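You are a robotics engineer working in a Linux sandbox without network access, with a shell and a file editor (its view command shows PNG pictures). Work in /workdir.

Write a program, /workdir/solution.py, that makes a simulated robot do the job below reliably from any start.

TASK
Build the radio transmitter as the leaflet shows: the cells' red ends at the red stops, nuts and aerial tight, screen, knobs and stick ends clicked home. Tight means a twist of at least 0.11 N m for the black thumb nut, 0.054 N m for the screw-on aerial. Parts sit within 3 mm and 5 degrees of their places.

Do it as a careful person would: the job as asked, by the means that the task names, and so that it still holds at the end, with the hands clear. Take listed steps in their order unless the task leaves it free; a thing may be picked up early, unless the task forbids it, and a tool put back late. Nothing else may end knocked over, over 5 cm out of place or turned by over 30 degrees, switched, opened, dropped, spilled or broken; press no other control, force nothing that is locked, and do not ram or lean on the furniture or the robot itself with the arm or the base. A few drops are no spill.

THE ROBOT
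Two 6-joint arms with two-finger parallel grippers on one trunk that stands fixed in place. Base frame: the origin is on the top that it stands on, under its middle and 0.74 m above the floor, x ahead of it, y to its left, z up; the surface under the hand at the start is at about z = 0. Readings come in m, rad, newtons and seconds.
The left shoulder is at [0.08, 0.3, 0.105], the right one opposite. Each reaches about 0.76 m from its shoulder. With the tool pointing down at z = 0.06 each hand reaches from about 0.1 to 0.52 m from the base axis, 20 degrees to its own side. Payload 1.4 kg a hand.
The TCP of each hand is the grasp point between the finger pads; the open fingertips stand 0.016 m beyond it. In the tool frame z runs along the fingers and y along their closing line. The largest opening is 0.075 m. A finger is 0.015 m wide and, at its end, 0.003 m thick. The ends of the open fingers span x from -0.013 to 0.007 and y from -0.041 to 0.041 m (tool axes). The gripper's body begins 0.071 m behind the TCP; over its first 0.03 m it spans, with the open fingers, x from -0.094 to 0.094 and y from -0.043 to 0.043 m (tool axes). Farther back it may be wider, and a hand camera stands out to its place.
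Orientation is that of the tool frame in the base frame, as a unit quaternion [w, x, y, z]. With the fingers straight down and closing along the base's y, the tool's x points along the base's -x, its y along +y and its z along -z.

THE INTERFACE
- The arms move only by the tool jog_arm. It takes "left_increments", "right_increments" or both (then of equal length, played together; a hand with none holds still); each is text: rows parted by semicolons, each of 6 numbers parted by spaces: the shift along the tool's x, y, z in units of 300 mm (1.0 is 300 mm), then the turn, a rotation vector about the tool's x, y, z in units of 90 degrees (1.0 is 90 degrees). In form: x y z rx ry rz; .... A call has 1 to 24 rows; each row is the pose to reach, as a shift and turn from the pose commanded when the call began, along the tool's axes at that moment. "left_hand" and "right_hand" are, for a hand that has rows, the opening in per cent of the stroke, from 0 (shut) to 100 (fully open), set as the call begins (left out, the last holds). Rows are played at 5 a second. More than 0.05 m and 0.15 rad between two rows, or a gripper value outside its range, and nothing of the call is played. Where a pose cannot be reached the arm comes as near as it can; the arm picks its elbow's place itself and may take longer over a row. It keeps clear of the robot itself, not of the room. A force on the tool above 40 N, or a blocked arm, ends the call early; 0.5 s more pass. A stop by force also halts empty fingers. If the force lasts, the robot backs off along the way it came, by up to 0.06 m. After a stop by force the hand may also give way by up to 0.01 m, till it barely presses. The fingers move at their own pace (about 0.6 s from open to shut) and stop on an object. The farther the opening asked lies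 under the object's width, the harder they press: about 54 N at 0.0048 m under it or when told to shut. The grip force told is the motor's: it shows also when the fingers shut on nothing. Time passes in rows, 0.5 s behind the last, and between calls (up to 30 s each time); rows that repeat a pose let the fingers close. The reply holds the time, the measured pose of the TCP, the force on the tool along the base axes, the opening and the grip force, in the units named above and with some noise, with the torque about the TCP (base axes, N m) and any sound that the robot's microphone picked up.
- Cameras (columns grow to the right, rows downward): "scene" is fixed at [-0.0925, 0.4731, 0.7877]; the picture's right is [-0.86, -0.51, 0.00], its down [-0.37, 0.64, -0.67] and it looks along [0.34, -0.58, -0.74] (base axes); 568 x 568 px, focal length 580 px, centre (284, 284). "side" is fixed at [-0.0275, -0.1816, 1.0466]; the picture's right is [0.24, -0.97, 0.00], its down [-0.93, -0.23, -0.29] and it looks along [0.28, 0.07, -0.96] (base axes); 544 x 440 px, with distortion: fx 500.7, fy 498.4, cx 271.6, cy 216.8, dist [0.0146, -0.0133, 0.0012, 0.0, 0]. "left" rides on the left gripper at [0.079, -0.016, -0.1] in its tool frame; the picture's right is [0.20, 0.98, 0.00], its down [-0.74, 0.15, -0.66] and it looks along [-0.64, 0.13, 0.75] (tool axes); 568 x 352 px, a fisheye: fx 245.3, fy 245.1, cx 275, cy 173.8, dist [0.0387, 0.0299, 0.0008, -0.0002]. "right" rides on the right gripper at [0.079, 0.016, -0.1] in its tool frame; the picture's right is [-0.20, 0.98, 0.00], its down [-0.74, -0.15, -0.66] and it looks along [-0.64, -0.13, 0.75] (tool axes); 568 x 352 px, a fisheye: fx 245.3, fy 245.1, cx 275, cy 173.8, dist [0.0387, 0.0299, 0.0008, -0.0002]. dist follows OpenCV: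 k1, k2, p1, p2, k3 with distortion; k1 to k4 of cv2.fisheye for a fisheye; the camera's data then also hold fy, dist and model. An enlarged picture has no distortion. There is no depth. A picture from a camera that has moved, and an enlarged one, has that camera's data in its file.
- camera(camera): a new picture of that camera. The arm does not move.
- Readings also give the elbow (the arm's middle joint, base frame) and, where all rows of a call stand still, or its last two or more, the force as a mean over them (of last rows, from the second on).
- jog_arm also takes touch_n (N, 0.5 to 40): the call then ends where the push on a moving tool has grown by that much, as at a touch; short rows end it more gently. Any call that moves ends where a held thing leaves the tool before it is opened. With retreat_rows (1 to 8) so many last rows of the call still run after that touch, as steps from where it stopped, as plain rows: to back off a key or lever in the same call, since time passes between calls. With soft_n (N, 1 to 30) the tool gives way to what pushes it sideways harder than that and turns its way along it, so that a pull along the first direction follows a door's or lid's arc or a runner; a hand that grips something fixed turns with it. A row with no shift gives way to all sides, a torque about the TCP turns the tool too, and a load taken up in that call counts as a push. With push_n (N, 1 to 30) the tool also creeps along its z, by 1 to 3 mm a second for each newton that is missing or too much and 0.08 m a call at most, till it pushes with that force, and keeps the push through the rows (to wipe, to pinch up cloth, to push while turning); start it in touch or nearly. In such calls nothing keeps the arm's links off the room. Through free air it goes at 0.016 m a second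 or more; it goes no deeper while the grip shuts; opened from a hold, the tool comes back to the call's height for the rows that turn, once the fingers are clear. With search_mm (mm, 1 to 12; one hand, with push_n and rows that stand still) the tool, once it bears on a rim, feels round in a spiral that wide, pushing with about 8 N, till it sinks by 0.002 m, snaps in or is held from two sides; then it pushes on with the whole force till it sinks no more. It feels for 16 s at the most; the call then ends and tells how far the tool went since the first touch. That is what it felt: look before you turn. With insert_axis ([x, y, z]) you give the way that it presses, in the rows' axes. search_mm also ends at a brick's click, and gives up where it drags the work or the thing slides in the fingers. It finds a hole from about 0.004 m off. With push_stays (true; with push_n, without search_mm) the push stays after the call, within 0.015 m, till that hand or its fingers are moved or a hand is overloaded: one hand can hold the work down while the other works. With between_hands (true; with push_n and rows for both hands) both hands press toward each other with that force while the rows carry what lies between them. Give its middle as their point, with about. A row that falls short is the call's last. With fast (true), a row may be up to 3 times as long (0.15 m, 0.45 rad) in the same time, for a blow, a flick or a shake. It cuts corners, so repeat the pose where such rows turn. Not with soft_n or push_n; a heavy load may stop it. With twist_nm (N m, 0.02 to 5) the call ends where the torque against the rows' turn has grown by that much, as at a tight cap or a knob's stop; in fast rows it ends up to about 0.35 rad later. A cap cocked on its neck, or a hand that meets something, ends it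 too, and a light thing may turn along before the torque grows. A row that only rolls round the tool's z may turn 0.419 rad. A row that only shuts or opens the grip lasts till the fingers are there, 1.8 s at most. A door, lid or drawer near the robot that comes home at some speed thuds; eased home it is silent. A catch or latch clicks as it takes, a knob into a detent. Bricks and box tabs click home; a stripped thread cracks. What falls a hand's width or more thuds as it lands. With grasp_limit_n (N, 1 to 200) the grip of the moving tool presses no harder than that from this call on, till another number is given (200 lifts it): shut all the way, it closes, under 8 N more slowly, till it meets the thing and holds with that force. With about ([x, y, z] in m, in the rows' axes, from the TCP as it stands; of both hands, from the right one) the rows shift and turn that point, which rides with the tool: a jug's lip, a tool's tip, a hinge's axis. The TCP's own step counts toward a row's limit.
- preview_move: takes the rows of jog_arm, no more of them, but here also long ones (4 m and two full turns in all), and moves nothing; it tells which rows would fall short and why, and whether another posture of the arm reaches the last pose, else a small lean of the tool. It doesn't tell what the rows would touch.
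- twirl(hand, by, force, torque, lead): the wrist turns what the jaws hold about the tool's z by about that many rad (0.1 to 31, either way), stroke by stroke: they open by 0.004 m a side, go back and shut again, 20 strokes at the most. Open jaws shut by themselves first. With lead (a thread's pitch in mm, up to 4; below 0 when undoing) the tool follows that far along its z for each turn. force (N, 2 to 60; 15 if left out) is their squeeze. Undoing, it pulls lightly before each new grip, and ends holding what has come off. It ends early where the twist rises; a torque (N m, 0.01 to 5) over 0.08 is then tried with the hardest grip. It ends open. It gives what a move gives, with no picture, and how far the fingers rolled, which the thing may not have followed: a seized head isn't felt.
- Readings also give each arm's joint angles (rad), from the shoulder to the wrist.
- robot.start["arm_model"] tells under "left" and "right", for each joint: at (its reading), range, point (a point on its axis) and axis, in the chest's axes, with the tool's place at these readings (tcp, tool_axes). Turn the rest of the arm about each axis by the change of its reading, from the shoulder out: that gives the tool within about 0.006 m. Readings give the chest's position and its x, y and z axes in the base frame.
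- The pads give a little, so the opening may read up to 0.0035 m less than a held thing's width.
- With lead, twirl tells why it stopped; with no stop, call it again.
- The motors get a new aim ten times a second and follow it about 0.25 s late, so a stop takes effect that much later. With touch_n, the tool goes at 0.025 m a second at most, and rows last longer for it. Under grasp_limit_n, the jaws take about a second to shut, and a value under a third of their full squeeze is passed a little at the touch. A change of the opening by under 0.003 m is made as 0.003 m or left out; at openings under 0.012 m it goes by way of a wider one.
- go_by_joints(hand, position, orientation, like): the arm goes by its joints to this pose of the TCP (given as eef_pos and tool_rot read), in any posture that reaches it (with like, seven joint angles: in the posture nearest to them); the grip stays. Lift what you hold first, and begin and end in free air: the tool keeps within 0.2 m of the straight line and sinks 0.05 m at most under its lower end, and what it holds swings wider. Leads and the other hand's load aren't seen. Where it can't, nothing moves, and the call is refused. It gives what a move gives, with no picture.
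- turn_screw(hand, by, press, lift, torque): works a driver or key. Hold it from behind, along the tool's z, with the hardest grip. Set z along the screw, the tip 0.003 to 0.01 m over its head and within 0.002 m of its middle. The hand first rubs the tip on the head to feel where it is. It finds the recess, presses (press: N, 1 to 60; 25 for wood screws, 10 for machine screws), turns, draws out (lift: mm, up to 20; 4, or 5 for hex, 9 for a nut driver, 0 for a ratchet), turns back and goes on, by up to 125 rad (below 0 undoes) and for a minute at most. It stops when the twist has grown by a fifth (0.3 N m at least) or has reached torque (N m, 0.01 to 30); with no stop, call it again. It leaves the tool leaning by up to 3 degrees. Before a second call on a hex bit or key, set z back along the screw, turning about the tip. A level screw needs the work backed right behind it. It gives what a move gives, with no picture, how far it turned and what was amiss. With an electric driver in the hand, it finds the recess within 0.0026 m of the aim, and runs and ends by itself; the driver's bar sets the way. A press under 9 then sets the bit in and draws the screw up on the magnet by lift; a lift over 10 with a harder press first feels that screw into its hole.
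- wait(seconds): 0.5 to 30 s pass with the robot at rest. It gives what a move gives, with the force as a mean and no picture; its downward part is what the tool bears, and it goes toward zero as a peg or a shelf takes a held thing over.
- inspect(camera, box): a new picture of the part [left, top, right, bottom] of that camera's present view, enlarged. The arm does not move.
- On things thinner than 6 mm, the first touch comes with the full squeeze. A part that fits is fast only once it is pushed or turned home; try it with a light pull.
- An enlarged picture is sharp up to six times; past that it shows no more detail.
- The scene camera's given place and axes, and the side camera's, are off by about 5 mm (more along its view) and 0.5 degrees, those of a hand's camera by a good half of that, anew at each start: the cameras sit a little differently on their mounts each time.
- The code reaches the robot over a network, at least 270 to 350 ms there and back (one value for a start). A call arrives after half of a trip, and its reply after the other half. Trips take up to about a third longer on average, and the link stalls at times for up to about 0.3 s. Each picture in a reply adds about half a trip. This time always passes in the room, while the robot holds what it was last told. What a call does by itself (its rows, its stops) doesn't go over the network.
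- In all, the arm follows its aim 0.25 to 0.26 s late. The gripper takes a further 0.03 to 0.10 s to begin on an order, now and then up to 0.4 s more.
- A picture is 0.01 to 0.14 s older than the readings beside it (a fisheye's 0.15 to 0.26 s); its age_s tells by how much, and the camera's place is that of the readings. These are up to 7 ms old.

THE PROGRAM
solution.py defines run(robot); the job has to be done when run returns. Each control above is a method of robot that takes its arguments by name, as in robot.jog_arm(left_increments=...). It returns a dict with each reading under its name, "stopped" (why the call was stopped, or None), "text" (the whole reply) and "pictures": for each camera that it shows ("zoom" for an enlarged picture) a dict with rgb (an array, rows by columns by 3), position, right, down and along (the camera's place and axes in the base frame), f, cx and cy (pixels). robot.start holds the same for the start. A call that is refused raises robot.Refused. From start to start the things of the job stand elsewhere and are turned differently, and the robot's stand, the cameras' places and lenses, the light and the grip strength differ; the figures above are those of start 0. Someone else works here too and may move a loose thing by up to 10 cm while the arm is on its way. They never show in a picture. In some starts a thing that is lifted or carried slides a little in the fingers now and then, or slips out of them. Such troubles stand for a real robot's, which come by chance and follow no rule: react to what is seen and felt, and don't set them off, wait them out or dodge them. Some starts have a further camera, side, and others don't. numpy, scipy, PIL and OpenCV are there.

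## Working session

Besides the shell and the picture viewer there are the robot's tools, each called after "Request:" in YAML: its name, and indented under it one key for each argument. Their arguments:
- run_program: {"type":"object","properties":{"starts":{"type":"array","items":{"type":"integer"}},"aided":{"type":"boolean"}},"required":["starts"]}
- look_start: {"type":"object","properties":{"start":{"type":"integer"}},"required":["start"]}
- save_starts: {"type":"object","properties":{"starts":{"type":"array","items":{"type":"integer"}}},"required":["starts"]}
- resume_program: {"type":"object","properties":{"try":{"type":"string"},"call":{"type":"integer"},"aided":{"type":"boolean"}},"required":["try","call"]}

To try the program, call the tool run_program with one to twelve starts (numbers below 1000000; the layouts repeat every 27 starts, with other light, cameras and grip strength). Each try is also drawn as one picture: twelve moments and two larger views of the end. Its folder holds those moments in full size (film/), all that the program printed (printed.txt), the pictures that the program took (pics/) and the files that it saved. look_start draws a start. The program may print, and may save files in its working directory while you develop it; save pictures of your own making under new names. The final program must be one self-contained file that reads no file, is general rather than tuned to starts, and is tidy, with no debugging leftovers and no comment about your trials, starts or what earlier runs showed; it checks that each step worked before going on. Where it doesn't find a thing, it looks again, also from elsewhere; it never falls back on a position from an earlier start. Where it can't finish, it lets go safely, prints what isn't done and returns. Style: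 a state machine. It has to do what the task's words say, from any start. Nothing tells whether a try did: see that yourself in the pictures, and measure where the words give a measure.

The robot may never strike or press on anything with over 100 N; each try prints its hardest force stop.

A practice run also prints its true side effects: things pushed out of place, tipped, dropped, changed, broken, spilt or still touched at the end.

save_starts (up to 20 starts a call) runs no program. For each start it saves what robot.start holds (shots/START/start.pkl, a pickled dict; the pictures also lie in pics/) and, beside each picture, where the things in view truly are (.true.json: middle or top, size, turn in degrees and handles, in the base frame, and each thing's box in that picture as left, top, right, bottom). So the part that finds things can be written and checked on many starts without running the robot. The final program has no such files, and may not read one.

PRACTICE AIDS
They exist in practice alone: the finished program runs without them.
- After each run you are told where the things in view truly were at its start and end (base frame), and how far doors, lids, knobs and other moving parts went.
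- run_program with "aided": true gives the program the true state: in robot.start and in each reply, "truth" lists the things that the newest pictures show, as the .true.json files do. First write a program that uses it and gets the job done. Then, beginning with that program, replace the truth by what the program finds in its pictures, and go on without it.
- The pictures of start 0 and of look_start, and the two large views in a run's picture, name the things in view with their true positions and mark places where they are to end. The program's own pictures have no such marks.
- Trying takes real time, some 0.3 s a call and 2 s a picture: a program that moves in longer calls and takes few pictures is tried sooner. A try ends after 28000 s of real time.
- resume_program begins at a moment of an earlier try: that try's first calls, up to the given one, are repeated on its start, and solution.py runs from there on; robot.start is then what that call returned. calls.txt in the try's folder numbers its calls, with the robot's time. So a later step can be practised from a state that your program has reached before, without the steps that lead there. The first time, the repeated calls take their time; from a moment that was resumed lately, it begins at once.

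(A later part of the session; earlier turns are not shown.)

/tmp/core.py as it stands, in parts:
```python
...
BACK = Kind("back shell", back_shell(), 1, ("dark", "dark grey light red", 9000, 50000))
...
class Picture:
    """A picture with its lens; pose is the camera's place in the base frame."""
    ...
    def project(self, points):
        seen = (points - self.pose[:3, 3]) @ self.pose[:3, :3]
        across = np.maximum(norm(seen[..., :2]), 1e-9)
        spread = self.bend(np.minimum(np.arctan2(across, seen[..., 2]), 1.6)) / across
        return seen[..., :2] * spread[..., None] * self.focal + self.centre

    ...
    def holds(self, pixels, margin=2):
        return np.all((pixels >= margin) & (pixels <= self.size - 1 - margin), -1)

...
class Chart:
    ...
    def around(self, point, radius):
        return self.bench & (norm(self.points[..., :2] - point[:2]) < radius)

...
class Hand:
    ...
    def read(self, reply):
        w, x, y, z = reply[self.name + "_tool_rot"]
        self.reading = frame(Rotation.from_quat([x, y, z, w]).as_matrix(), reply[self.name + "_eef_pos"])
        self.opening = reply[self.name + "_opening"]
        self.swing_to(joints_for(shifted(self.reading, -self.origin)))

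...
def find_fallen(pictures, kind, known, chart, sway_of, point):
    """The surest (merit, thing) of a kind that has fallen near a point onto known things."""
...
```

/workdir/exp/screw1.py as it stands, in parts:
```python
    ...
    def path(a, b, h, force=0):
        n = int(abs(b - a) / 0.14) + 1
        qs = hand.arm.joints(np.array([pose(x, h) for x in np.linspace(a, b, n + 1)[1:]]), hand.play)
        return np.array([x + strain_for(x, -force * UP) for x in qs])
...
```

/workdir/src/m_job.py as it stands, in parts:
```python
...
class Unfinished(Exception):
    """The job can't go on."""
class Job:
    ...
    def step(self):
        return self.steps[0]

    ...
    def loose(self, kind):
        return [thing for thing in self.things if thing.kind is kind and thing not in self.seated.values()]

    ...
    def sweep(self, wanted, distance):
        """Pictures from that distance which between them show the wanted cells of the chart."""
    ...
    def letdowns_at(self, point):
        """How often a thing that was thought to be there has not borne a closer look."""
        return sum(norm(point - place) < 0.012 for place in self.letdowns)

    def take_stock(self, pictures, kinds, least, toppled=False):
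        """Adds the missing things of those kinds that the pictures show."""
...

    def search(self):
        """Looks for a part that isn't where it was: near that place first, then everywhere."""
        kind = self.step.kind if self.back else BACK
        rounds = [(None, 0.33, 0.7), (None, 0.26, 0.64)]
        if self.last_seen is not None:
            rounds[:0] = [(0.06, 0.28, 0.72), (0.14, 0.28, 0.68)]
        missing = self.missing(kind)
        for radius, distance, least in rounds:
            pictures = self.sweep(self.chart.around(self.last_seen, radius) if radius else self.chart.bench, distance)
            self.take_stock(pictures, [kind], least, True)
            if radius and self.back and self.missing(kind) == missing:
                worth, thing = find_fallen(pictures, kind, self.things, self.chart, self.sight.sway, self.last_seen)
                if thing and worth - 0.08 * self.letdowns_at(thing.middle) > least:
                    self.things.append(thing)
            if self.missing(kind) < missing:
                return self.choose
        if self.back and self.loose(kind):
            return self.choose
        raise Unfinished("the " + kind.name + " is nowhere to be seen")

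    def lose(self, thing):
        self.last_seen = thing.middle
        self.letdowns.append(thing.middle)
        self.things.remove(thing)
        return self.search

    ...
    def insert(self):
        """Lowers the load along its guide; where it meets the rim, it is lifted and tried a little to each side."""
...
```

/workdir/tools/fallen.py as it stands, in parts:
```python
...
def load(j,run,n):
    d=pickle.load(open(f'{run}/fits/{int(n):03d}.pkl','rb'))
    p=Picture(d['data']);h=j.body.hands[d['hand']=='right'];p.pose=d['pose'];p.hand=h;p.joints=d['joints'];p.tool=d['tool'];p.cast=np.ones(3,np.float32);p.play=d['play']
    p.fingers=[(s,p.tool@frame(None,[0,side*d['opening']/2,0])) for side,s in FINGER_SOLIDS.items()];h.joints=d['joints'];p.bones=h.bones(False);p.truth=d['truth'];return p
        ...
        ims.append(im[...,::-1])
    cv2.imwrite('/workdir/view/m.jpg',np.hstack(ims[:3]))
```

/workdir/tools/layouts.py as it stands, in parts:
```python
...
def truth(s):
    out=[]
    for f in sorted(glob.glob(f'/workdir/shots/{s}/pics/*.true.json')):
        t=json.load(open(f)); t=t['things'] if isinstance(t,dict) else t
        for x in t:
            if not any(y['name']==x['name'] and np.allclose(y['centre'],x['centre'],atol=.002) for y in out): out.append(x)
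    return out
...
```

```bash
cd /workdir; f() { awk -v a=$2 -v b=$3 '$1>=a && $1<=b' runs/033_start$1/log.txt | grep -v 'glide\|travel\|take_aim\|stroke\|ORACLE' | cut -c1-${4:-170}; }; f 325 644 720 200 | grep -v '== \(carry\|align\|insert\|grasp\)' ; echo; f 332 640 724 | grep -v 'jog_arm'; grep -c stroke runs/033_start332/log.txt; awk '$1>=608 && $1<=724 && /stroke/ && $6>0 {s+=$6} END{print s}' runs/033_start332/log.txt
```

```text
 644 1233.5  pic 132 locate face shell True 0.762 407 moved [-0.4   0.12 -0.39 -0.   -0.12  0.04] z 17.8 tilt 0.12
 644 1233.5    seated? knob 0.727 [ 0.8  -0.24 -0.18  0.14  0.51  0.01]
 644 1233.5 == choose stick end pat 1.00 real 1854 cpu 70 mem 348
 644 1233.5 plan stick end [0.51 0.19 0.01] 2 1.5s None
 644 1233.5 plan stick end [ 0.31 -0.33  0.01] 2 1.3s [('right', 40, '', 14, 28, 0.31, array([ 0.32, -0.34,  0.01])), ('right', 40, '', 14, 28, 0.28, array([ 0.19, -0.06,  0.  ]))]
 644 1233.5 == approach stick end pat 0.97 real 1857 cpu 72 mem 348
 650 1246.0  pic 133 locate stick end True 0.806 258 moved [ 0.52 -2.8   0.95 -0.1  -0.35 -2.73] z 8.0 tilt 91.05
 650 1246.0 merit 0.832
 653 1252.1    jog_arm right {'right_hand': 0.0} F [-2.4, 1.0, 2.0] T -0.01 op 0.013 50.1  
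 655 1253.8  pic 134 load stick end True 0.635 off [-0.89 -0.7  -0.7   0.31  3.27  0.51] SLID
 655 1253.8 == set_down stick end pat 0.97 real 1876 cpu 73 mem 348
 657 1259.7  pic 135 load stick end True 0.643 off [ 0.11 -0.   -0.16  0.    0.03  0.06] 
 664 1269.3  pic 136 locate stick end True 0.611 156 moved [ 0.22 -0.13 -0.18 -0.02  0.05  0.61] z -0.2 tilt 0.06
 664 1269.3 == choose stick end pat 0.97 real 1894 cpu 74 mem 348
 664 1269.3 plan stick end [ 0.19 -0.06  0.01] 2 0.0s [('left', 0, '', 14, 28, 0.09, array([ 0.19, -0.06,  0.  ])), ('left', 0, '', 14, 28, 0.11, array([0.31, 0.09, 0.04]))]
 664 1269.3 == approach stick end pat 0.95 real 1894 cpu 74 mem 348
 671 1283.0  pic 137 locate stick end True 0.613 246 moved [0.63 1.51 0.11 0.05 0.02 1.46] z -0.1 tilt 0.08
 671 1283.0 merit 0.662
 674 1289.3    jog_arm left {'left_hand': 0.0} F [-0.6, 0.1, 0.3] T -0.01 op 0.013 49.9  
 676 1291.2  pic 138 load stick end True 0.748 off [ 0.24  0.21 -0.53 -0.19  0.73  0.05] 
 678 1295.0  pic 139 load stick end True 0.745 off [ 0.27  0.2  -0.31 -0.1   1.17  0.02] 
 678 1295.0  pic 139 locate face shell True 0.659 161 moved [-1.51 -0.05  0.04  0.02  0.01  0.12] z 18.2 tilt 0.02
 678 1295.0    guide red gimbal 0.798 92 [ 0.19  0.27  0.02 -0.02  0.    0.01]
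 680 1300.2  pic 140 load stick end True 0.788 off [ 0.33  0.17 -0.46 -0.01  0.99  0.03] 
 680 1300.2  pic 140 locate face shell True 0.643 159 moved [ 0.24  0.7   0.04 -0.02  0.04  0.05] z 18.2 tilt 0.04
 680 1300.2    guide red gimbal 0.767 55 [ 0.03  0.03  0.01 -0.01  0.    0.  ]
 688 1310.7    press 2.5 [-0.22 -0.41  1.21  0.26  0.37 -0.1 ]
 688 1310.7 == push stick end pat 0.95 real 1999 cpu 80 mem 348 h 1.2
 689 1312.2    press 10 [-0.58 -0.88  0.51  0.17  0.57 -0.32]
 690 1313.9    jog_arm left {} F [-0.5, 1.1, 16.2] T 0.0 op 0.013 50.2  heard: snap
 690 1313.9    press 18 [-1.07 -1.13 -0.92  0.17  0.82 -0.24]
 690 1313.9 == check stick end pat 0.95 real 2007 cpu 80 mem 348 h -0.9
 694 1318.1  pic 141 locate face shell True 0.773 430 moved [-0.43 -0.26  0.13  0.07  0.12 -0.2 ] z 18.3 tilt 0.14
 694 1318.1    seated? stick end 0.764 [-0.28  0.29  1.55 -0.99 -0.62 -0.13]
 694 1318.1 == choose stick end pat 1.00 real 2017 cpu 81 mem 348
 694 1318.1 plan stick end [0.51 0.19 0.01] 2 1.4s None
 694 1318.1 == reconsider stick end pat 0.97 real 2018 cpu 82 mem 348
 697 1327.5  pic 142 locate stick end False 0.324 303 moved [0. 0. 0. 0. 0. 0.] z 6.8 tilt 89.56
 697 1327.5 == search stick end pat 0.82 real 2027 cpu 83 mem 348
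 699 1330.7 sweep [143] wall -0.526
 699 1330.7 find stick end 1 0.2s 0.68 [0.575, 0.096] z-0.0
 699 1330.7 fallen stick end 1 0.0s 0.0
 709 1343.9 sweep [144, 145, 146, 147, 148] wall -0.526
 709 1343.9 find stick end 5 0.7s 0.64 [0.569, 0.087] z-0.0 0.61 [0.583, 0.202] z0.0
 709 1343.9 fallen stick end 5 0.1s 0.0

 641 1164.6  pic 163 load thumb nut True 0.582 off [ 0.47 -0.26 -1.23  0.34  1.57 -0.26] SLID
 641 1164.6 == carry thumb nut pat 0.95 real 1603 cpu 100 mem 381
 643 1169.2  pic 164 load thumb nut True 0.679 off [-0.02  0.06  0.02 -0.15  0.18 -0.1 ] 
 643 1169.2  pic 164 locate face shell True 0.821 111 moved [ 1.11 -0.81 -0.38 -0.18  0.04  0.18] z 17.8 tilt 0.19
 643 1169.2    guide back shell 0.822 14 [ 0.01 -0.07  0.01  0.01 -0.   -0.02]
 643 1169.2 == align thumb nut pat 0.95 real 1611 cpu 100 mem 381
 647 1173.0  pic 165 load thumb nut True 0.684 off [-0.03  0.06  0.03 -0.13  0.15 -0.08] 
 647 1173.0  pic 165 locate face shell True 0.786 106 moved [-0.47 -0.08 -0.4  -0.2   0.07 -0.07] z 17.8 tilt 0.22
 647 1173.0    guide back shell 0.0 0 [0. 0. 0. 0. 0. 0.]
 650 1175.7  pic 166 load thumb nut True 0.696 off [-0.08  0.05  0.16 -0.11  0.16 -0.09] 
 650 1175.7  pic 166 locate face shell True 0.738 106 moved [ 0.21  0.03 -0.45 -0.2   0.1   0.06] z 17.7 tilt 0.22
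 650 1175.7    guide back shell 0.0 0 [0. 0. 0. 0. 0. 0.]
 653 1178.4  pic 167 load thumb nut True 0.688 off [-0.15  0.05  0.28 -0.13  0.16 -0.07] 
 653 1178.4  pic 167 locate face shell True 0.757 109 moved [ 0.22  0.15 -0.46 -0.21  0.08  0.11] z 17.7 tilt 0.22
 653 1178.4    guide back shell 0.0 2 [0. 0. 0. 0. 0. 0.]
 656 1181.1  pic 168 load thumb nut True 0.703 off [-0.17  0.07  0.31 -0.19  0.15 -0.1 ] 
 656 1181.1  pic 168 locate face shell True 0.805 110 moved [ 0.35  0.53 -0.4  -0.19  0.06 -0.14] z 17.8 tilt 0.20
 656 1181.1    guide back shell 0.0 4 [0. 0. 0. 0. 0. 0.]
 656 1181.1 == retry thumb nut pat 0.95 real 1634 cpu 101 mem 381 h 13.4
 658 1184.4 == carry thumb nut pat 0.89 real 1637 cpu 101 mem 381
 660 1186.0  pic 169 load thumb nut True 0.686 off [-0.14  0.06  0.24 -0.2   0.1  -0.1 ] 
 660 1186.0  pic 169 locate face shell True 0.774 115 moved [-0.6  -0.32 -0.41 -0.17  0.09  0.08] z 17.8 tilt 0.19
 660 1186.0    guide back shell 0.772 35 [-0.85 -0.15 -0.03 -0.   -0.02  0.25]
 660 1186.0 == align thumb nut pat 0.89 real 1641 cpu 101 mem 381
 662 1187.8  pic 170 load thumb nut True 0.682 off [-0.09  0.09  0.13 -0.2   0.14 -0.11] 
 662 1187.8  pic 170 locate face shell True 0.782 105 moved [ 0.34  0.22 -0.48 -0.2   0.11 -0.03] z 17.7 tilt 0.23
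 662 1187.8    guide back shell 0.0 4 [0. 0. 0. 0. 0. 0.]
 665 1190.4  pic 171 load thumb nut True 0.684 off [-0.13  0.06  0.23 -0.15  0.1  -0.1 ] 
 665 1190.4  pic 171 locate face shell True 0.786 103 moved [ 0.05  0.36 -0.46 -0.19  0.11  0.05] z 17.7 tilt 0.22
 665 1190.4    guide back shell 0.0 4 [0. 0. 0. 0. 0. 0.]
 668 1194.1 == insert thumb nut pat 0.89 real 1654 cpu 102 mem 381
 671 1198.6    press 2.5 [-0.37 -0.33  5.27 -0.07 -0.2   0.01]
 671 1198.6 == start_thread thumb nut pat 0.89 real 1663 cpu 102 mem 381 h 5.3
 671 1198.6 == run_down thumb nut pat 0.89 real 1663 cpu 102 mem 381
 707 1357.5 == tighten thumb nut pat 0.89 real 1999 cpu 103 mem 381
 710 1360.4  pic 172 locate face shell True 0.653 261 moved [-0.81  0.18  0.33  0.07  0.02  0.  ] z 18.5 tilt 0.08
 713 1366.4    press 8 [ 3.25  2.77  5.02 -0.08  1.27 16.75]
 718 1376.6    press 8 [ 3.73  2.57  5.51 -0.21  1.17 16.75]
 719 1378.1 == check thumb nut pat 0.88 real 2051 cpu 105 mem 381 h 6.4
 724 1383.4  pic 173 locate face shell True 0.683 293 moved [-0.05  2.24 -0.01 -0.11 -0.11 -0.3 ] z 18.2 tilt 0.15
 724 1383.4    seated? thumb nut 0.763 [ 0.49 -0.37 -0.47 -0.08  1.73  0.16]
 724 1383.4 == choose knob pat 1.00 real 2063 cpu 105 mem 381
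 724 1383.4 plan knob [ 0.41 -0.    0.01] 2 0.0s [('left', 0, '', 18, 32, 0.68, array([ 0.41, -0.  ,  0.  ])), ('left', 0, '', 18, 32, 0.0, array([0.21, 0.1 , 0.04]))]
 724 1383.4 == approach knob pat 0.97 real 2063 cpu 105 mem 381
58
34.59
```

```bash
cd /workdir; grep 'find stick end\|sweep\|NOGO' runs/033_start325/log.txt | cut -c1-220; python - <<'E'
import sys; sys.path.insert(0,'tools')
from layouts import truth
for t in truth(1): print(t['name'],t['centre'])
E
cat src/j_find.py
```

```text
  91  188.1 sweep [19, 20, 21, 22, 23, 24, 25, 26, 27, 28, 29, 30, 31, 32, 33, 34, 35, 36, 37] wall -0.526
  91  188.1 find stick end 19 3.5s 0.78 [0.512, 0.189] z0.0 0.77 [0.312, -0.328] z-0.0 0.71 [0.081, 0.144] z0.1 0.70 [0.184, 0.177] z0.0
 104  232.1 sweep [38, 39, 40, 41, 42, 43] wall -0.526
 118  259.2    NOGO right [ 0.   -0.43  0.11]
 118  259.2    NOGO right [-0.04 -0.43  0.14]
 120  265.8 sweep [44, 45, 46, 47, 48, 49, 50] wall -0.526
 699 1330.7 sweep [143] wall -0.526
 699 1330.7 find stick end 1 0.2s 0.68 [0.575, 0.096] z-0.0
 709 1343.9 sweep [144, 145, 146, 147, 148] wall -0.526
 709 1343.9 find stick end 5 0.7s 0.64 [0.569, 0.087] z-0.0 0.61 [0.583, 0.202] z0.0
transmitter back shell [0.291, 0.053, 0.026]
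transmitter face shell [0.416, 0.235, 0.019]
main board [0.131, 0.159, 0.019]
radio module [0.489, -0.257, 0.023]
red stick gimbal [0.473, 0.081, 0.025]
toggle unit [0.161, 0.013, 0.026]
green round cell [0.145, -0.141, 0.012]
blue stick gimbal [0.28, 0.305, 0.025]
toggle unit [0.437, -0.019, 0.026]
green round cell [0.294, -0.129, 0.009]
display screen [0.37, -0.114, 0.01]
black thumb nut [0.426, -0.177, 0.009]
silver stick end [0.119, -0.233, 0.007]
yellow knob [0.485, -0.11, 0.008]
black thumb nut [0.337, -0.232, 0.009]
silver stick end [0.311, -0.326, 0.007]


# ---------------------------------------------------------------- finding things by their colours and edges

TONES = ("robot", "table", "red", "orange", "yellow", "green", "blue", "dark", "grey", "light")
PASSES_FOR = {
    "table": {"table": 1, "dark": 0.3, "grey": 0.4, "blue": 0.3},
    "red": {"red": 1, "orange": 0.3, "light": 0.3, "dark": 0.2},
    "orange": {"orange": 1, "red": 0.6, "yellow": 0.6},
    "yellow": {"yellow": 1, "orange": 0.6},
    "gold": {"yellow": 1, "orange": 1, "dark": 0.4, "grey": 0.4, "light": 0.5},
    "green": {"green": 1, "dark": 0.3, "light": 0.2, "grey": 0.2},
    "blue": {"blue": 1, "table": 0.6, "light": 0.5, "grey": 0.4},
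    "dark": {"dark": 1, "grey": 0.7, "light": 0.2, "table": 0.15},
    "silver": {"light": 1, "grey": 1, "dark": 0.6, "table": 0.3},
    "white": {"light": 1, "grey": 0.7, "dark": 0.15, "table": 0.1}}
WORTH = {colour: np.array([0.5] + [tones.get(tone, 0) for tone in TONES[1:]], np.float32) for colour, tones in PASSES_FOR.items()}


def robot_in(picture):
    """Where the fingers show in a picture, and where any part of the robot may."""
    fingers = np.zeros(picture.rgb.shape[:2], np.uint8)
    for solids, place in picture.fingers:
        blot(picture, fingers, solids, place, 3, 1)
    rays = picture.rays(np.stack(np.meshgrid(*(np.arange(2, size, 4) for size in picture.size)), 2))
    towards = picture.bones - picture.pose[:3, 3]
    arms = (rays @ towards.T > np.sqrt(np.maximum(norm(towards) ** 2 - 0.055 ** 2, 0))).any(2).astype(np.uint8)
    return cv2.erode(fingers, disc(8)) > 0, (fingers | cv2.resize(arms, tuple(picture.size), interpolation=cv2.INTER_NEAREST)) > 0


def tones_of(picture):
    """The number in TONES of each pixel."""
    if hasattr(picture, "labels"):
        return picture.labels
    fingers, robot = robot_in(picture)
    rgb = cv2.GaussianBlur(picture.rgb.astype(np.float32), (0, 0), 1.0) + 2
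    if fingers.sum() > 300:
        grey = rgb[fingers].mean(0) / np.float32([1.05, 1.0, 0.96])
        picture.cast[:] = np.clip(grey.mean() / grey, 0.85, 1.18) ** 0.7
    rgb *= picture.cast
    hue, saturation, value = np.moveaxis(cv2.cvtColor(rgb, cv2.COLOR_RGB2HSV), 2, 0)
    soft = cv2.GaussianBlur(picture.tones, (0, 0), 1.0)
    slope = np.sqrt(sum((cv2.Sobel(soft, cv2.CV_32F, *order, scale=1 / 8) ** 2).mean(2) for order in ((1, 0), (0, 1))))
    warmth = rgb[..., 0] / rgb[..., 2]
    bluish = (warmth < 0.8) & (hue > 180) & (hue < 230)
    smooth = np.where(warmth < 0.88, slope < 0.02, (slope < 0.012) & ((warmth < 1.06) | (value < 70))) & ~robot
    count, patches = cv2.connectedComponents(smooth.astype(np.uint8), connectivity=4)
    blue_patches = np.bincount(patches.ravel(), bluish.ravel(), count) > 0.3 * np.bincount(patches.ravel(), minlength=count)
    table = blue_patches[patches] & smooth | bluish & (warmth < 0.74) & (value > 50)
    around = cv2.blur((value * table).astype(np.float32), (61, 61)) + 0.02 * (np.median(value[table]) if table.any() else 120)
    brightness = value * (cv2.blur(table.astype(np.float32), (61, 61)) + 0.02) / around
    labels = np.select([brightness < 0.72, brightness < 1.15], [TONES.index("dark"), TONES.index("grey")], TONES.index("light"))
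    labels[table] = TONES.index("table")
    vivid = (saturation > 0.42) & (saturation * value > 24)
    for tone, low, high in (("red", 335, 361), ("red", 0, 12), ("orange", 12, 38), ("yellow", 38, 68), ("green", 68, 172)):
        labels[vivid & (hue >= low) & (hue < high)] = TONES.index(tone)
    labels[(saturation > 0.66) & (hue > 203) & (hue < 250) & (brightness > 0.8)] = TONES.index("blue")
    picture.labels = np.where(robot, 0, labels).astype(np.uint8)
    return picture.labels


def blot(picture, image, solids, place, margin, value):
    """Paints over solids in an image of the picture's size, and margin pixels round them."""
    for solid in solids:
        corners = carry(place, solid.corners)
        if (unit(corners - picture.pose[:3, 3]) @ picture.pose[:3, 2]).min() > 0.2:
            hull = cv2.convexHull(np.rint(picture.project(corners)).astype(np.int32))
            cv2.fillConvexPoly(image, hull, value)
            cv2.polylines(image, [hull], True, value, 2 * margin + 1)


def skin_in(picture, kind, pose):
    """The pixels and colours of the skin points of a kind that face the camera, with a ring of table round them if it is low."""
    points, normals, colours = kind.skin
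    eye = carry(inverse(pose), picture.pose[:3, 3])
    shown = np.flatnonzero((normals * unit(eye - points)).sum(1) > 0.2)
    shown = shown[~hidden(kind.shape.solids, points[shown], eye)]
    hull = cv2.convexHull(picture.project(carry(pose, kind.shape.corners)).astype(np.float32))[:, 0]
    angles = np.arange(24 * (kind.lowest(pose) < 8 * MM)) * np.pi / 12
    outward = np.c_[np.cos(angles), np.sin(angles)]
    ring = hull[(hull @ outward.T).argmax(0)] + outward * 4 * MM * picture.focal[0] / norm(eye)
    return np.vstack([picture.project(carry(pose, points[shown])), ring]), np.r_[colours[shown], ["table"] * len(ring)]


def likeness(picture, pixels, colours, reach=0):
    """How well the colours at the pixels agree with the expected ones, for each shift up to reach."""
    shifts = np.arange(-reach, reach + 1, max(reach // 7, 1))
    u, v = np.rint(pixels).astype(int).T
    labels = np.pad(tones_of(picture), 1)
    seen = labels[np.clip(v[:, None, None] + shifts[:, None] + 1, 0, len(labels) - 1),
                  np.clip(u[:, None, None] + shifts + 1, 0, labels.shape[1] - 1)]
    total, weights = 0, 0
    for colour in set(colours):
        own = colours == colour
        weight = own.sum() ** 0.5
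        total, weights = total + weight * WORTH[colour][seen[own]].mean(0), weights + weight
    return total / weights, shifts


def patches_of(picture, kind, known, chart, askew=False):
    """The middle pixels of the patches of colour that could belong to a thing of that kind."""
    colour, tones, least, most = kind.telltale
    mask = np.isin(tones_of(picture), [TONES.index(tone) for tone in tones.split()]).astype(np.uint8)
    scale = picture.focal[0] / picture.pose[2, 3] * MM * max(-picture.pose[2, 2], 0.7)
    for thing in known:
        if askew:
            blot(picture, mask, [solid for solid in thing.shape.solids if solid.colour == colour], thing.pose, int(scale), 0)
        elif TRAY not in (kind, thing.kind) or CELL not in (kind, thing.kind):
            blot(picture, mask, thing.shape.solids, thing.pose, int(2 * scale), 0)
        elif kind is TRAY:
            blot(picture, mask, thing.shape.solids, thing.pose, 0, 1)
    mask = cv2.morphologyEx(mask, cv2.MORPH_CLOSE, disc(max(scale * min(least ** 0.5 / 8, 4), 1)))
    mask = opened(mask, scale * min(least ** 0.5 / 6, 20)).astype(np.uint8)
    _, _, boxes, middles = cv2.connectedComponentsWithStats(mask)
    for box, middle in zip(boxes[1:], middles[1:]):
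        place = picture.on_level(middle, 0.01)
        pitch = norm(place - picture.pose[:3, 3]) / picture.focal[0]
        slant = max(unit(place - picture.pose[:3, 3]) @ picture.pose[:3, 2], 0.1) ** 1.5
        area = box[4] * (pitch / MM) ** 2
        if least < area < most / slant ** 2 and kind.size > 30 * pitch * slant and chart.open[chart.cell(place)]:
            yield middle


def rests_of(kind, toppled):
    """The poses over the origin in which a thing of that kind may be met."""
    for rest in kind.stances if toppled or kind in (STICK_END, AERIAL) else kind.stances[:1]:
        period = (kind.turns or 360) if abs(rest[2, 2]) > 0.7 else 1
        for yaw in np.arange(0, 360 / period, np.clip(0.9 / kind.size, 5, 20)):
            yield frame(rot_z(yaw * DEG), (2 * MM if kind is CELL else 0) * UP) @ rest


def recognise(picture, kind, pixel, rests, known, sway, askew=False):
    """The best (merit, pose) of a thing of that kind, in about one of those poses, whose telltale colour is at the pixel."""
    place, guesses = picture.on_level(pixel, 0.03 if askew else 0.01) * [1, 1, 0], []
    reach = int(((12 if askew else 4) * MM + 0.1 * kind.size) * picture.focal[0] / norm(place - picture.pose[:3, 3]))
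    for rest in rests:
        pose = shifted(rest, place)
        pixels, colours = skin_in(picture, kind, pose)
        telltale = pixels[colours == kind.telltale[0]]
        if len(telltale):
            move = pixel - telltale.mean(0)
            worth, shifts = likeness(picture, pixels + move, colours, reach)
            move = move + shifts[list(np.unravel_index(worth.argmax(), worth.shape))][::-1]
            middle = carry(pose, kind.shape.middle)
            guesses.append((worth.max(), shifted(pose, picture.on_level(picture.project(middle) + move, middle[2]) - middle)))
    guesses.sort(key=lambda guess: -guess[0])
    poses = [pose for worth, pose in guesses[:8 if kind.size > 0.2 else 18] if worth > max(0.55, guesses[0][0] - 0.12)]
    if not poses:
        return 0.0, None
    screens = picture.fingers + [(thing.shape.solids, thing.pose) for thing in known if norm(thing.middle - place) < 0.12]
    fits = matches(picture, kind.shape, poses, resting_spread(kind, poses[0], 4 * MM, 6 * DEG, askew) + sway, screens, 8 if askew else 4)
    return max(((merit(picture, kind, fit), fit.pose) for fit in fits), key=lambda pair: pair[0])


def merit(picture, kind, fit):
    """How sure it is, from 0 to 1, that a fit has met a thing of that kind."""
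    pixels, colours = skin_in(picture, kind, fit.pose)
    u, v = np.clip(np.rint(pixels), 0, picture.size - 1).astype(int).T
    shown = picture.holds(pixels) & (tones_of(picture)[v, u] > 0)
    if shown.sum() < 10:
        return 0.0
    colouring = likeness(picture, pixels[shown], colours[shown])[0].max()
    for colour in ("red", "blue", "green", "yellow"):
        own = shown & (colours == colour)
        if own.sum() >= 8:
            colouring *= min(0.1 + WORTH[colour][tones_of(picture)[v[own], u[own]]].mean() / 0.45, 1)
    return float(fit.score ** 0.6 * colouring ** 0.4 * min(shown.mean() / 0.7, 1) ** 0.5)


def find(pictures, kind, known, chart, sway_of, least, toppled=False):
    """The things of a kind that the pictures show besides the known ones, each with its merit, the surest first."""
    guesses = []
    for picture in pictures:
        for pixel in patches_of(picture, kind, known, chart):
            place = picture.on_level(pixel, 0.01)
            if not any(worth > 0.8 and norm(carry(pose, kind.shape.middle) - place) < 0.45 * kind.size for worth, pose in guesses):
                sway = sway_of(picture.hand, picture.joints, place)
                guesses.append(recognise(picture, kind, pixel, rests_of(kind, toppled), known, sway))
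    found = []
    for worth, pose in sorted(guesses, key=lambda guess: -guess[0]):
        if worth > least:
            thing = Thing(kind, pose, 4 * MM)
            if not any(overlap(thing, other) for other in known + [other for _, other in found]):
                found.append((worth, thing))
    return found


def find_fallen(pictures, kind, known, chart, sway_of, point):
    """The surest (merit, thing) of a kind that has fallen near a point onto known things."""
    heights, chance, rests = chart.relief(known).exact[::4, ::4], np.random.default_rng(0), list(rests_of(kind, True))
    found = [(0.0, None)]
    for picture in pictures:
        for pixel in [picture.project(point * [1, 1, 0] + 0.03 * UP), *patches_of(picture, kind, known, chart, True)]:
            place = picture.on_level(pixel, 0.03)
            under = np.minimum(heights[chart.around(place, kind.size / 2)], 0.045)
            if picture.holds(pixel) and norm((place - point)[:2]) < 0.12 and under.any():
                levels = np.linspace(*np.percentile(under, (25, 85)), 400 // len(rests))
                tumbled = [frame(rot(chance.normal(0, min(0.01 / kind.size, 0.16), 3)), level * UP) @ rest for level in levels for rest in rests]
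                worth, pose = recognise(picture, kind, pixel, tumbled, known, sway_of(picture.hand, picture.joints, place), True)
                thing = Thing(kind, pose, 5 * MM, True)
                if worth and not any(overlap(thing, other) for other in known):
                    found.append((worth, thing))
    return max(found, key=lambda pair: pair[0])


def overlap(thing, other):
    """Whether two things are so near that they can't both be there."""
    if TRAY in (thing.kind, other.kind) and thing.kind is not other.kind:
        return False
    if thing.kind is other.kind and norm(thing.middle - other.middle) < 0.012:
        return True
    footprint = cv2.convexHull(carry(other.pose, other.shape.corners)[:, :2].astype(np.float32))
    if other.kind is not BACK and not thing.askew and cv2.pointPolygonTest(footprint, thing.middle[:2].tolist(), True) > -3 * MM:
        return True
    depth = depth_in(other.shape.solids, carry(inverse(other.pose) @ thing.pose, thing.kind.skin[0]))
    return depth > (max(6 * MM, 0.1 * thing.kind.size) if thing.askew else 3 * MM)
```

```bash
cd /workdir; export OMP_NUM_THREADS=1 OPENBLAS_NUM_THREADS=1; cat > /tmp/t2.py <<'E'
import sys; sys.path.insert(0,'/tmp')
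from core import *
import pickle
tiles=[]
for pt in ([0.119,-0.233,0.007],[0.512,0.189,0.007]):
    row=[]
    for n in range(19,51):
        d=pickle.load(open('/workdir/runs/033_start325/fits/%03d.pkl'%n,'rb'))
        p=Picture(d['data']); p.pose=d['pose']
        u=p.project(np.array(pt))
        if p.holds(u,15) and len(row)<8:
            u=u.astype(int); im=np.pad(p.rgb,((50,50),(50,50),(0,0)))[u[1]:u[1]+100,u[0]:u[0]+100]
            im=cv2.resize((255*(im/255.)**.75).astype(np.uint8),(160,160)); cv2.putText(im,str(n),(2,14),0,.5,(255,0,0)); row.append(im)
    tiles.append(np.hstack(row+[np.zeros((160,160,3),np.uint8)]*(8-len(row))))
cv2.imwrite('/workdir/view/m.jpg',np.vstack(tiles)[...,::-1])
E
python /tmp/t2.py
```

```text
(no output)
```

View /workdir/view/m.jpg

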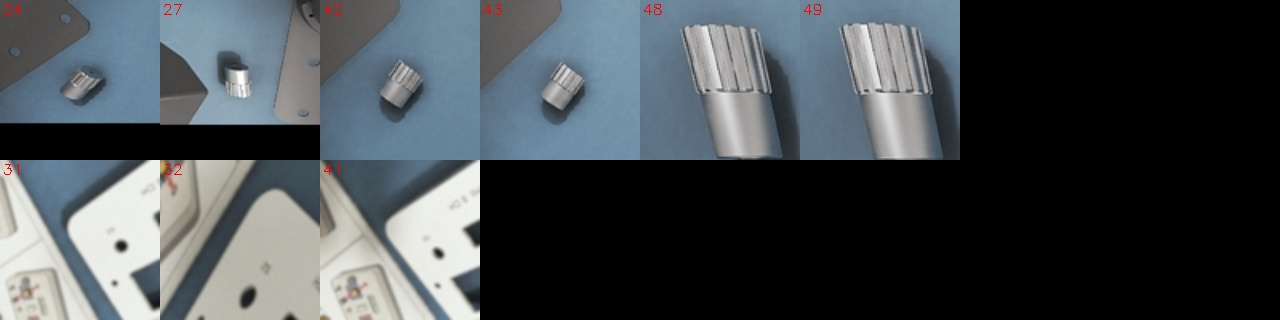

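```bash
cd /workdir; export OMP_NUM_THREADS=1 OPENBLAS_NUM_THREADS=1; PYTHONPATH=tools python - <<'E'
from ed import *
s=open('src/m_job.py').read()
a=s.index('    def search(self):'); b=s.index('    def lose(self, thing):')
s=s[:a]+'''    def search(self):
        """Looks for a part that isn't where it was: near that place first, then at what is not explained, then everywhere."""
        kind, chart = self.step.kind if self.back else BACK, self.chart
        rounds = [(False, chart.puzzling, 0.25, 0.74), (False, chart.bench, 0.33, 0.7), (False, chart.bench, 0.26, 0.64)]
        if self.last_seen is not None:
            rounds[:0] = [(True, chart.around(self.last_seen, radius), 0.28, least) for radius, least in ((0.06, 0.72), (0.14, 0.68))]
        missing = self.missing(kind)
        for near, cells, distance, least in rounds:
            pictures = self.sweep(cells, distance)
            self.take_stock(pictures, [kind], least, True)
            if near and self.back and self.missing(kind) == missing:
                worth, thing = find_fallen(pictures, kind, self.things, chart, self.sight.sway, self.last_seen)
                if thing and worth - 0.08 * self.letdowns_at(thing.middle) > least:
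                    self.things.append(thing)
            if self.missing(kind) < missing:
                return self.choose
        if self.back and self.loose(kind):
            return self.choose
        raise Unfinished("the " + kind.name + " is nowhere to be seen")

'''+s[b:]
open('src/m_job.py','w').write(s)
E
cat src/[a-y]_*.py > /tmp/core.py; bash tools/build.sh src/z_dev.py; bash tools/fakeall.sh 1 24; cat tools/fake.py | head -60; bash tools/build.sh; python -m pyflakes solution.py 2>&1 | head; grep -n -i 'DEV\b\|debug\|trial\|todo\|open(\|pickle\|print(' solution.py; awk 'length>140' solution.py | wc -l; head -20 solution.py
```

```text
2771 solution.py
1 plans 25 878 1342.8 end real 32 cpu 33
24 plans 25 929 1472.2 end real 35 cpu 36
"""a kinematic stand-in for the robot: no physics, blank pictures; vision is patched to agree"""
import sys,os,pickle,numpy as np
n=int(sys.argv[1]);sys.path.insert(0,'/workdir');sys.path.insert(0,'/workdir/tools');os.makedirs(f'/tmp/fake/{n}',exist_ok=True);os.chdir(f'/tmp/fake/{n}')
import solution as S
from solution import *
from layouts import truth
class Fake:
    class Refused(Exception): pass
    def __init__(s,n):
        s.start=pickle.load(open(f'/workdir/shots/{n}/start.pkl','rb'));s.start['truth']=truth(n);s.r=dict(s.start);s.r['text']='';s.r['stopped']=None
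    def jog_arm(s,**k):
        r=s.r=dict(s.r,stopped='torque' if 'twist_nm' in k and rng.random()<.6 else None,text='heard: snap' if DEV['state'][0]=='push' else '')
        for h in('left','right'):
            if h+'_increments' not in k: continue
            q=r[h+'_tool_rot'];A=S.frame(S.Rotation.from_quat(list(q[1:])+[q[0]]).as_matrix(),r[h+'_eef_pos']);P=A
            rows=k[h+'_increments'].split(';');assert len(rows)<=24
            for row in rows:
                v=np.array(row.split(),float);N=A@S.frame(S.rot(v[3:]*np.pi/2),v[:3]*.3);d=S.gap(N,P);P=N
                if S.norm(d[:3])>.05 or S.norm(d[3:])>(.45 if k.get('fast') else .15): raise s.Refused(str(d))
            q=S.Rotation.from_matrix(P[:3,:3]).as_quat();r[h+'_tool_rot']=[q[3],*q[:3]];r[h+'_eef_pos']=list(P[:3,3]);r['time_s']+=.2*len(rows)+.8
            if h+'_hand' in k: r[h+'_opening']=k[h+'_hand']*.00075 or S.DEV['job'].taking.grip.width-.001
        return r
    def preview_move(s,**k):
        j=S.DEV['job'];name=list(k)[0].split('_')[0];h=[x for x in j.body.hands if x.name==name][0];v=np.array(list(k.values())[0].split(';')[-1].split(),float)
        T=h.reading@S.frame(S.rot(v[3:]*np.pi/2),v[:3]*.3);fr=np.array([[shifted(f[0],h.foot)] for f in chain(joints_for(shifted(T,-h.foot)))])
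        room=j.planner().elbow_room(fr,carry(T,np.vstack([HAND_BODY.at(h.opening),FINGER_ENDS.at(h.opening)]))[None])[0]
        if room<-.003: S.note('BARRED',room)
        return {'text':'no clear posture' if room<-.003 else 'ok'}
    def go_by_joints(s,**k): return s.r
    def twirl(s,**k): s.r=dict(s.r,stopped='tight');return s.r
    def camera(s,camera): return s.start
    def inspect(s,camera,box):
        assert 0<=box[0]<box[2]<=568 and 0<=box[1]<box[3]<=352,box
        f=245*568/(box[2]-box[0]);c=np.array([box[0]+box[2],box[1]+box[3]])/2-[275,174]
        return {'pictures':{'zoom':dict(s.start['pictures'][camera],rgb=np.zeros((568,568,3),np.uint8),model=None,dist=None,f=f,fy=f,cx=284-c[0]*f/245,cy=284-c[1]*f/245)}}
def init(self,picture,shape,pose,*a,**k):
    self.picture,self.pose,self.score,self.count,self.weight,self.picture_pose=picture,pose,.8,200,np.diag([1e7]*3+[1e5]*3),picture.pose;picture.drawn[id(shape)]=shape,self
T=[]
for t in truth(n):
    m=t['name'];k=[v for w,v in(('back',BACK),('face',FACE),('board',BOARD),('screen',SCREEN),('cell',CELL),('toggle',TOGGLE),('module',MODULE),('red',RED_GIMBAL),('blue',BLUE_GIMBAL),('nut',NUT),('knob',KNOB),('stick end',STICK_END)) if w in m][0]
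    T.append(Thing(k,frame(rot_z(t['yaw']*DEG)@rot_y(np.pi/2),t['centre']) if k is CELL else frame(rot_z(t['yaw']*DEG),t['centre'][:2]+[0])@k.stances[k is STICK_END],.004))
rng=np.random.default_rng(n);WALL=min([t.middle[1]-.09 for t in T]+[-.43]);FOOT=max([t.middle[0]+t.kind.size*.4+.02 for t in T if abs(t.middle[1])<.2]+[.48])
for k in KINDS:
    while k is not TRAY and sum(t.kind is k for t in T)<k.count:
        p=rng.uniform([.1,WALL+.08],[.46,.1]);t=Thing(k,frame(rot_z(rng.uniform(0,7)),[*p,0])@k.stances[k in(STICK_END,AERIAL)],.004)
        if all(norm(t.middle-o.middle)>.03+(o.kind.size+k.size)*.45 for o in T) and .12<norm(p-[.06,-.3])<.5: T.append(t)
def tones(p):
    if not hasattr(p,'labels'):
        q=p.on_level(np.stack(np.meshgrid(*(np.arange(2,s,4) for s in p.size)),2),0);x,y=q[...,0],q[...,1]
        tab=(y>WALL)&(x>-.05)&(x<.72)&~((x>FOOT)&(abs(y)<.2));p.labels=np.where(robot_in(p)[1],0,cv2.resize(np.where(tab,1,9).astype(np.uint8),tuple(p.size),interpolation=0)).astype(np.uint8)
    return p.labels
S.Fit.__init__=init;S.slide=lambda picture,shape,pose,*a:(pose,1);S._flush=lambda:0;S.tones_of=tones;S.merit=lambda *a:.8
S.find=lambda pictures,kind,known,*a:[(.9,t) for t in T if t.kind is kind and t not in known]
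S.by_grooves=lambda p,x:x;S.lead_for=lambda x:0*x;S.strain_for=lambda q,f:0*q
S.run(Fake(n))
j=DEV['job']
if j.steps and j.thing:
    st=j.steps[0];P=j.planner(j.thing);k=st.kind;t=j.thing;seat=shifted(j.seat,st.short*UP)
    print('at',t.middle[:2].round(2),'z%.1f'%t.pose[2,2],'here',len(P.stances(k,k.grips,t.rested,LIFT)),'rough',k.rough_grips and len(P.stances(k,k.rough_grips,t.rested,LIFT)),'seat',seat[:2,3].round(2),
      [(h.name[0],g.lean) for h,g in P.stances(k,k.grips,seat,st.rise+.025,most_lean=DEG if st.push or st.twist else 25*DEG)],'spots',len(P.free_spots(k.size/2+.008,9)))
2583 solution.py
python3.13: No module named pyflakes
1954:        print("Not done:", ", ".join(step.kind.name for step in self.steps), "-", reason)
5
"""Builds the radio transmitter of the leaflet with two arms and their hand cameras."""
import contextlib
import functools
import itertools
import math

import cv2
import numpy as np
from scipy.spatial import cKDTree
from scipy.spatial.transform import Rotation

cv2.setNumThreads(1)
MM = 0.001
DEG = np.pi / 180
UP = np.array([0.0, 0.0, 1.0])


# ---------------------------------------------------------------- rigid motions

def rot(vector):
```

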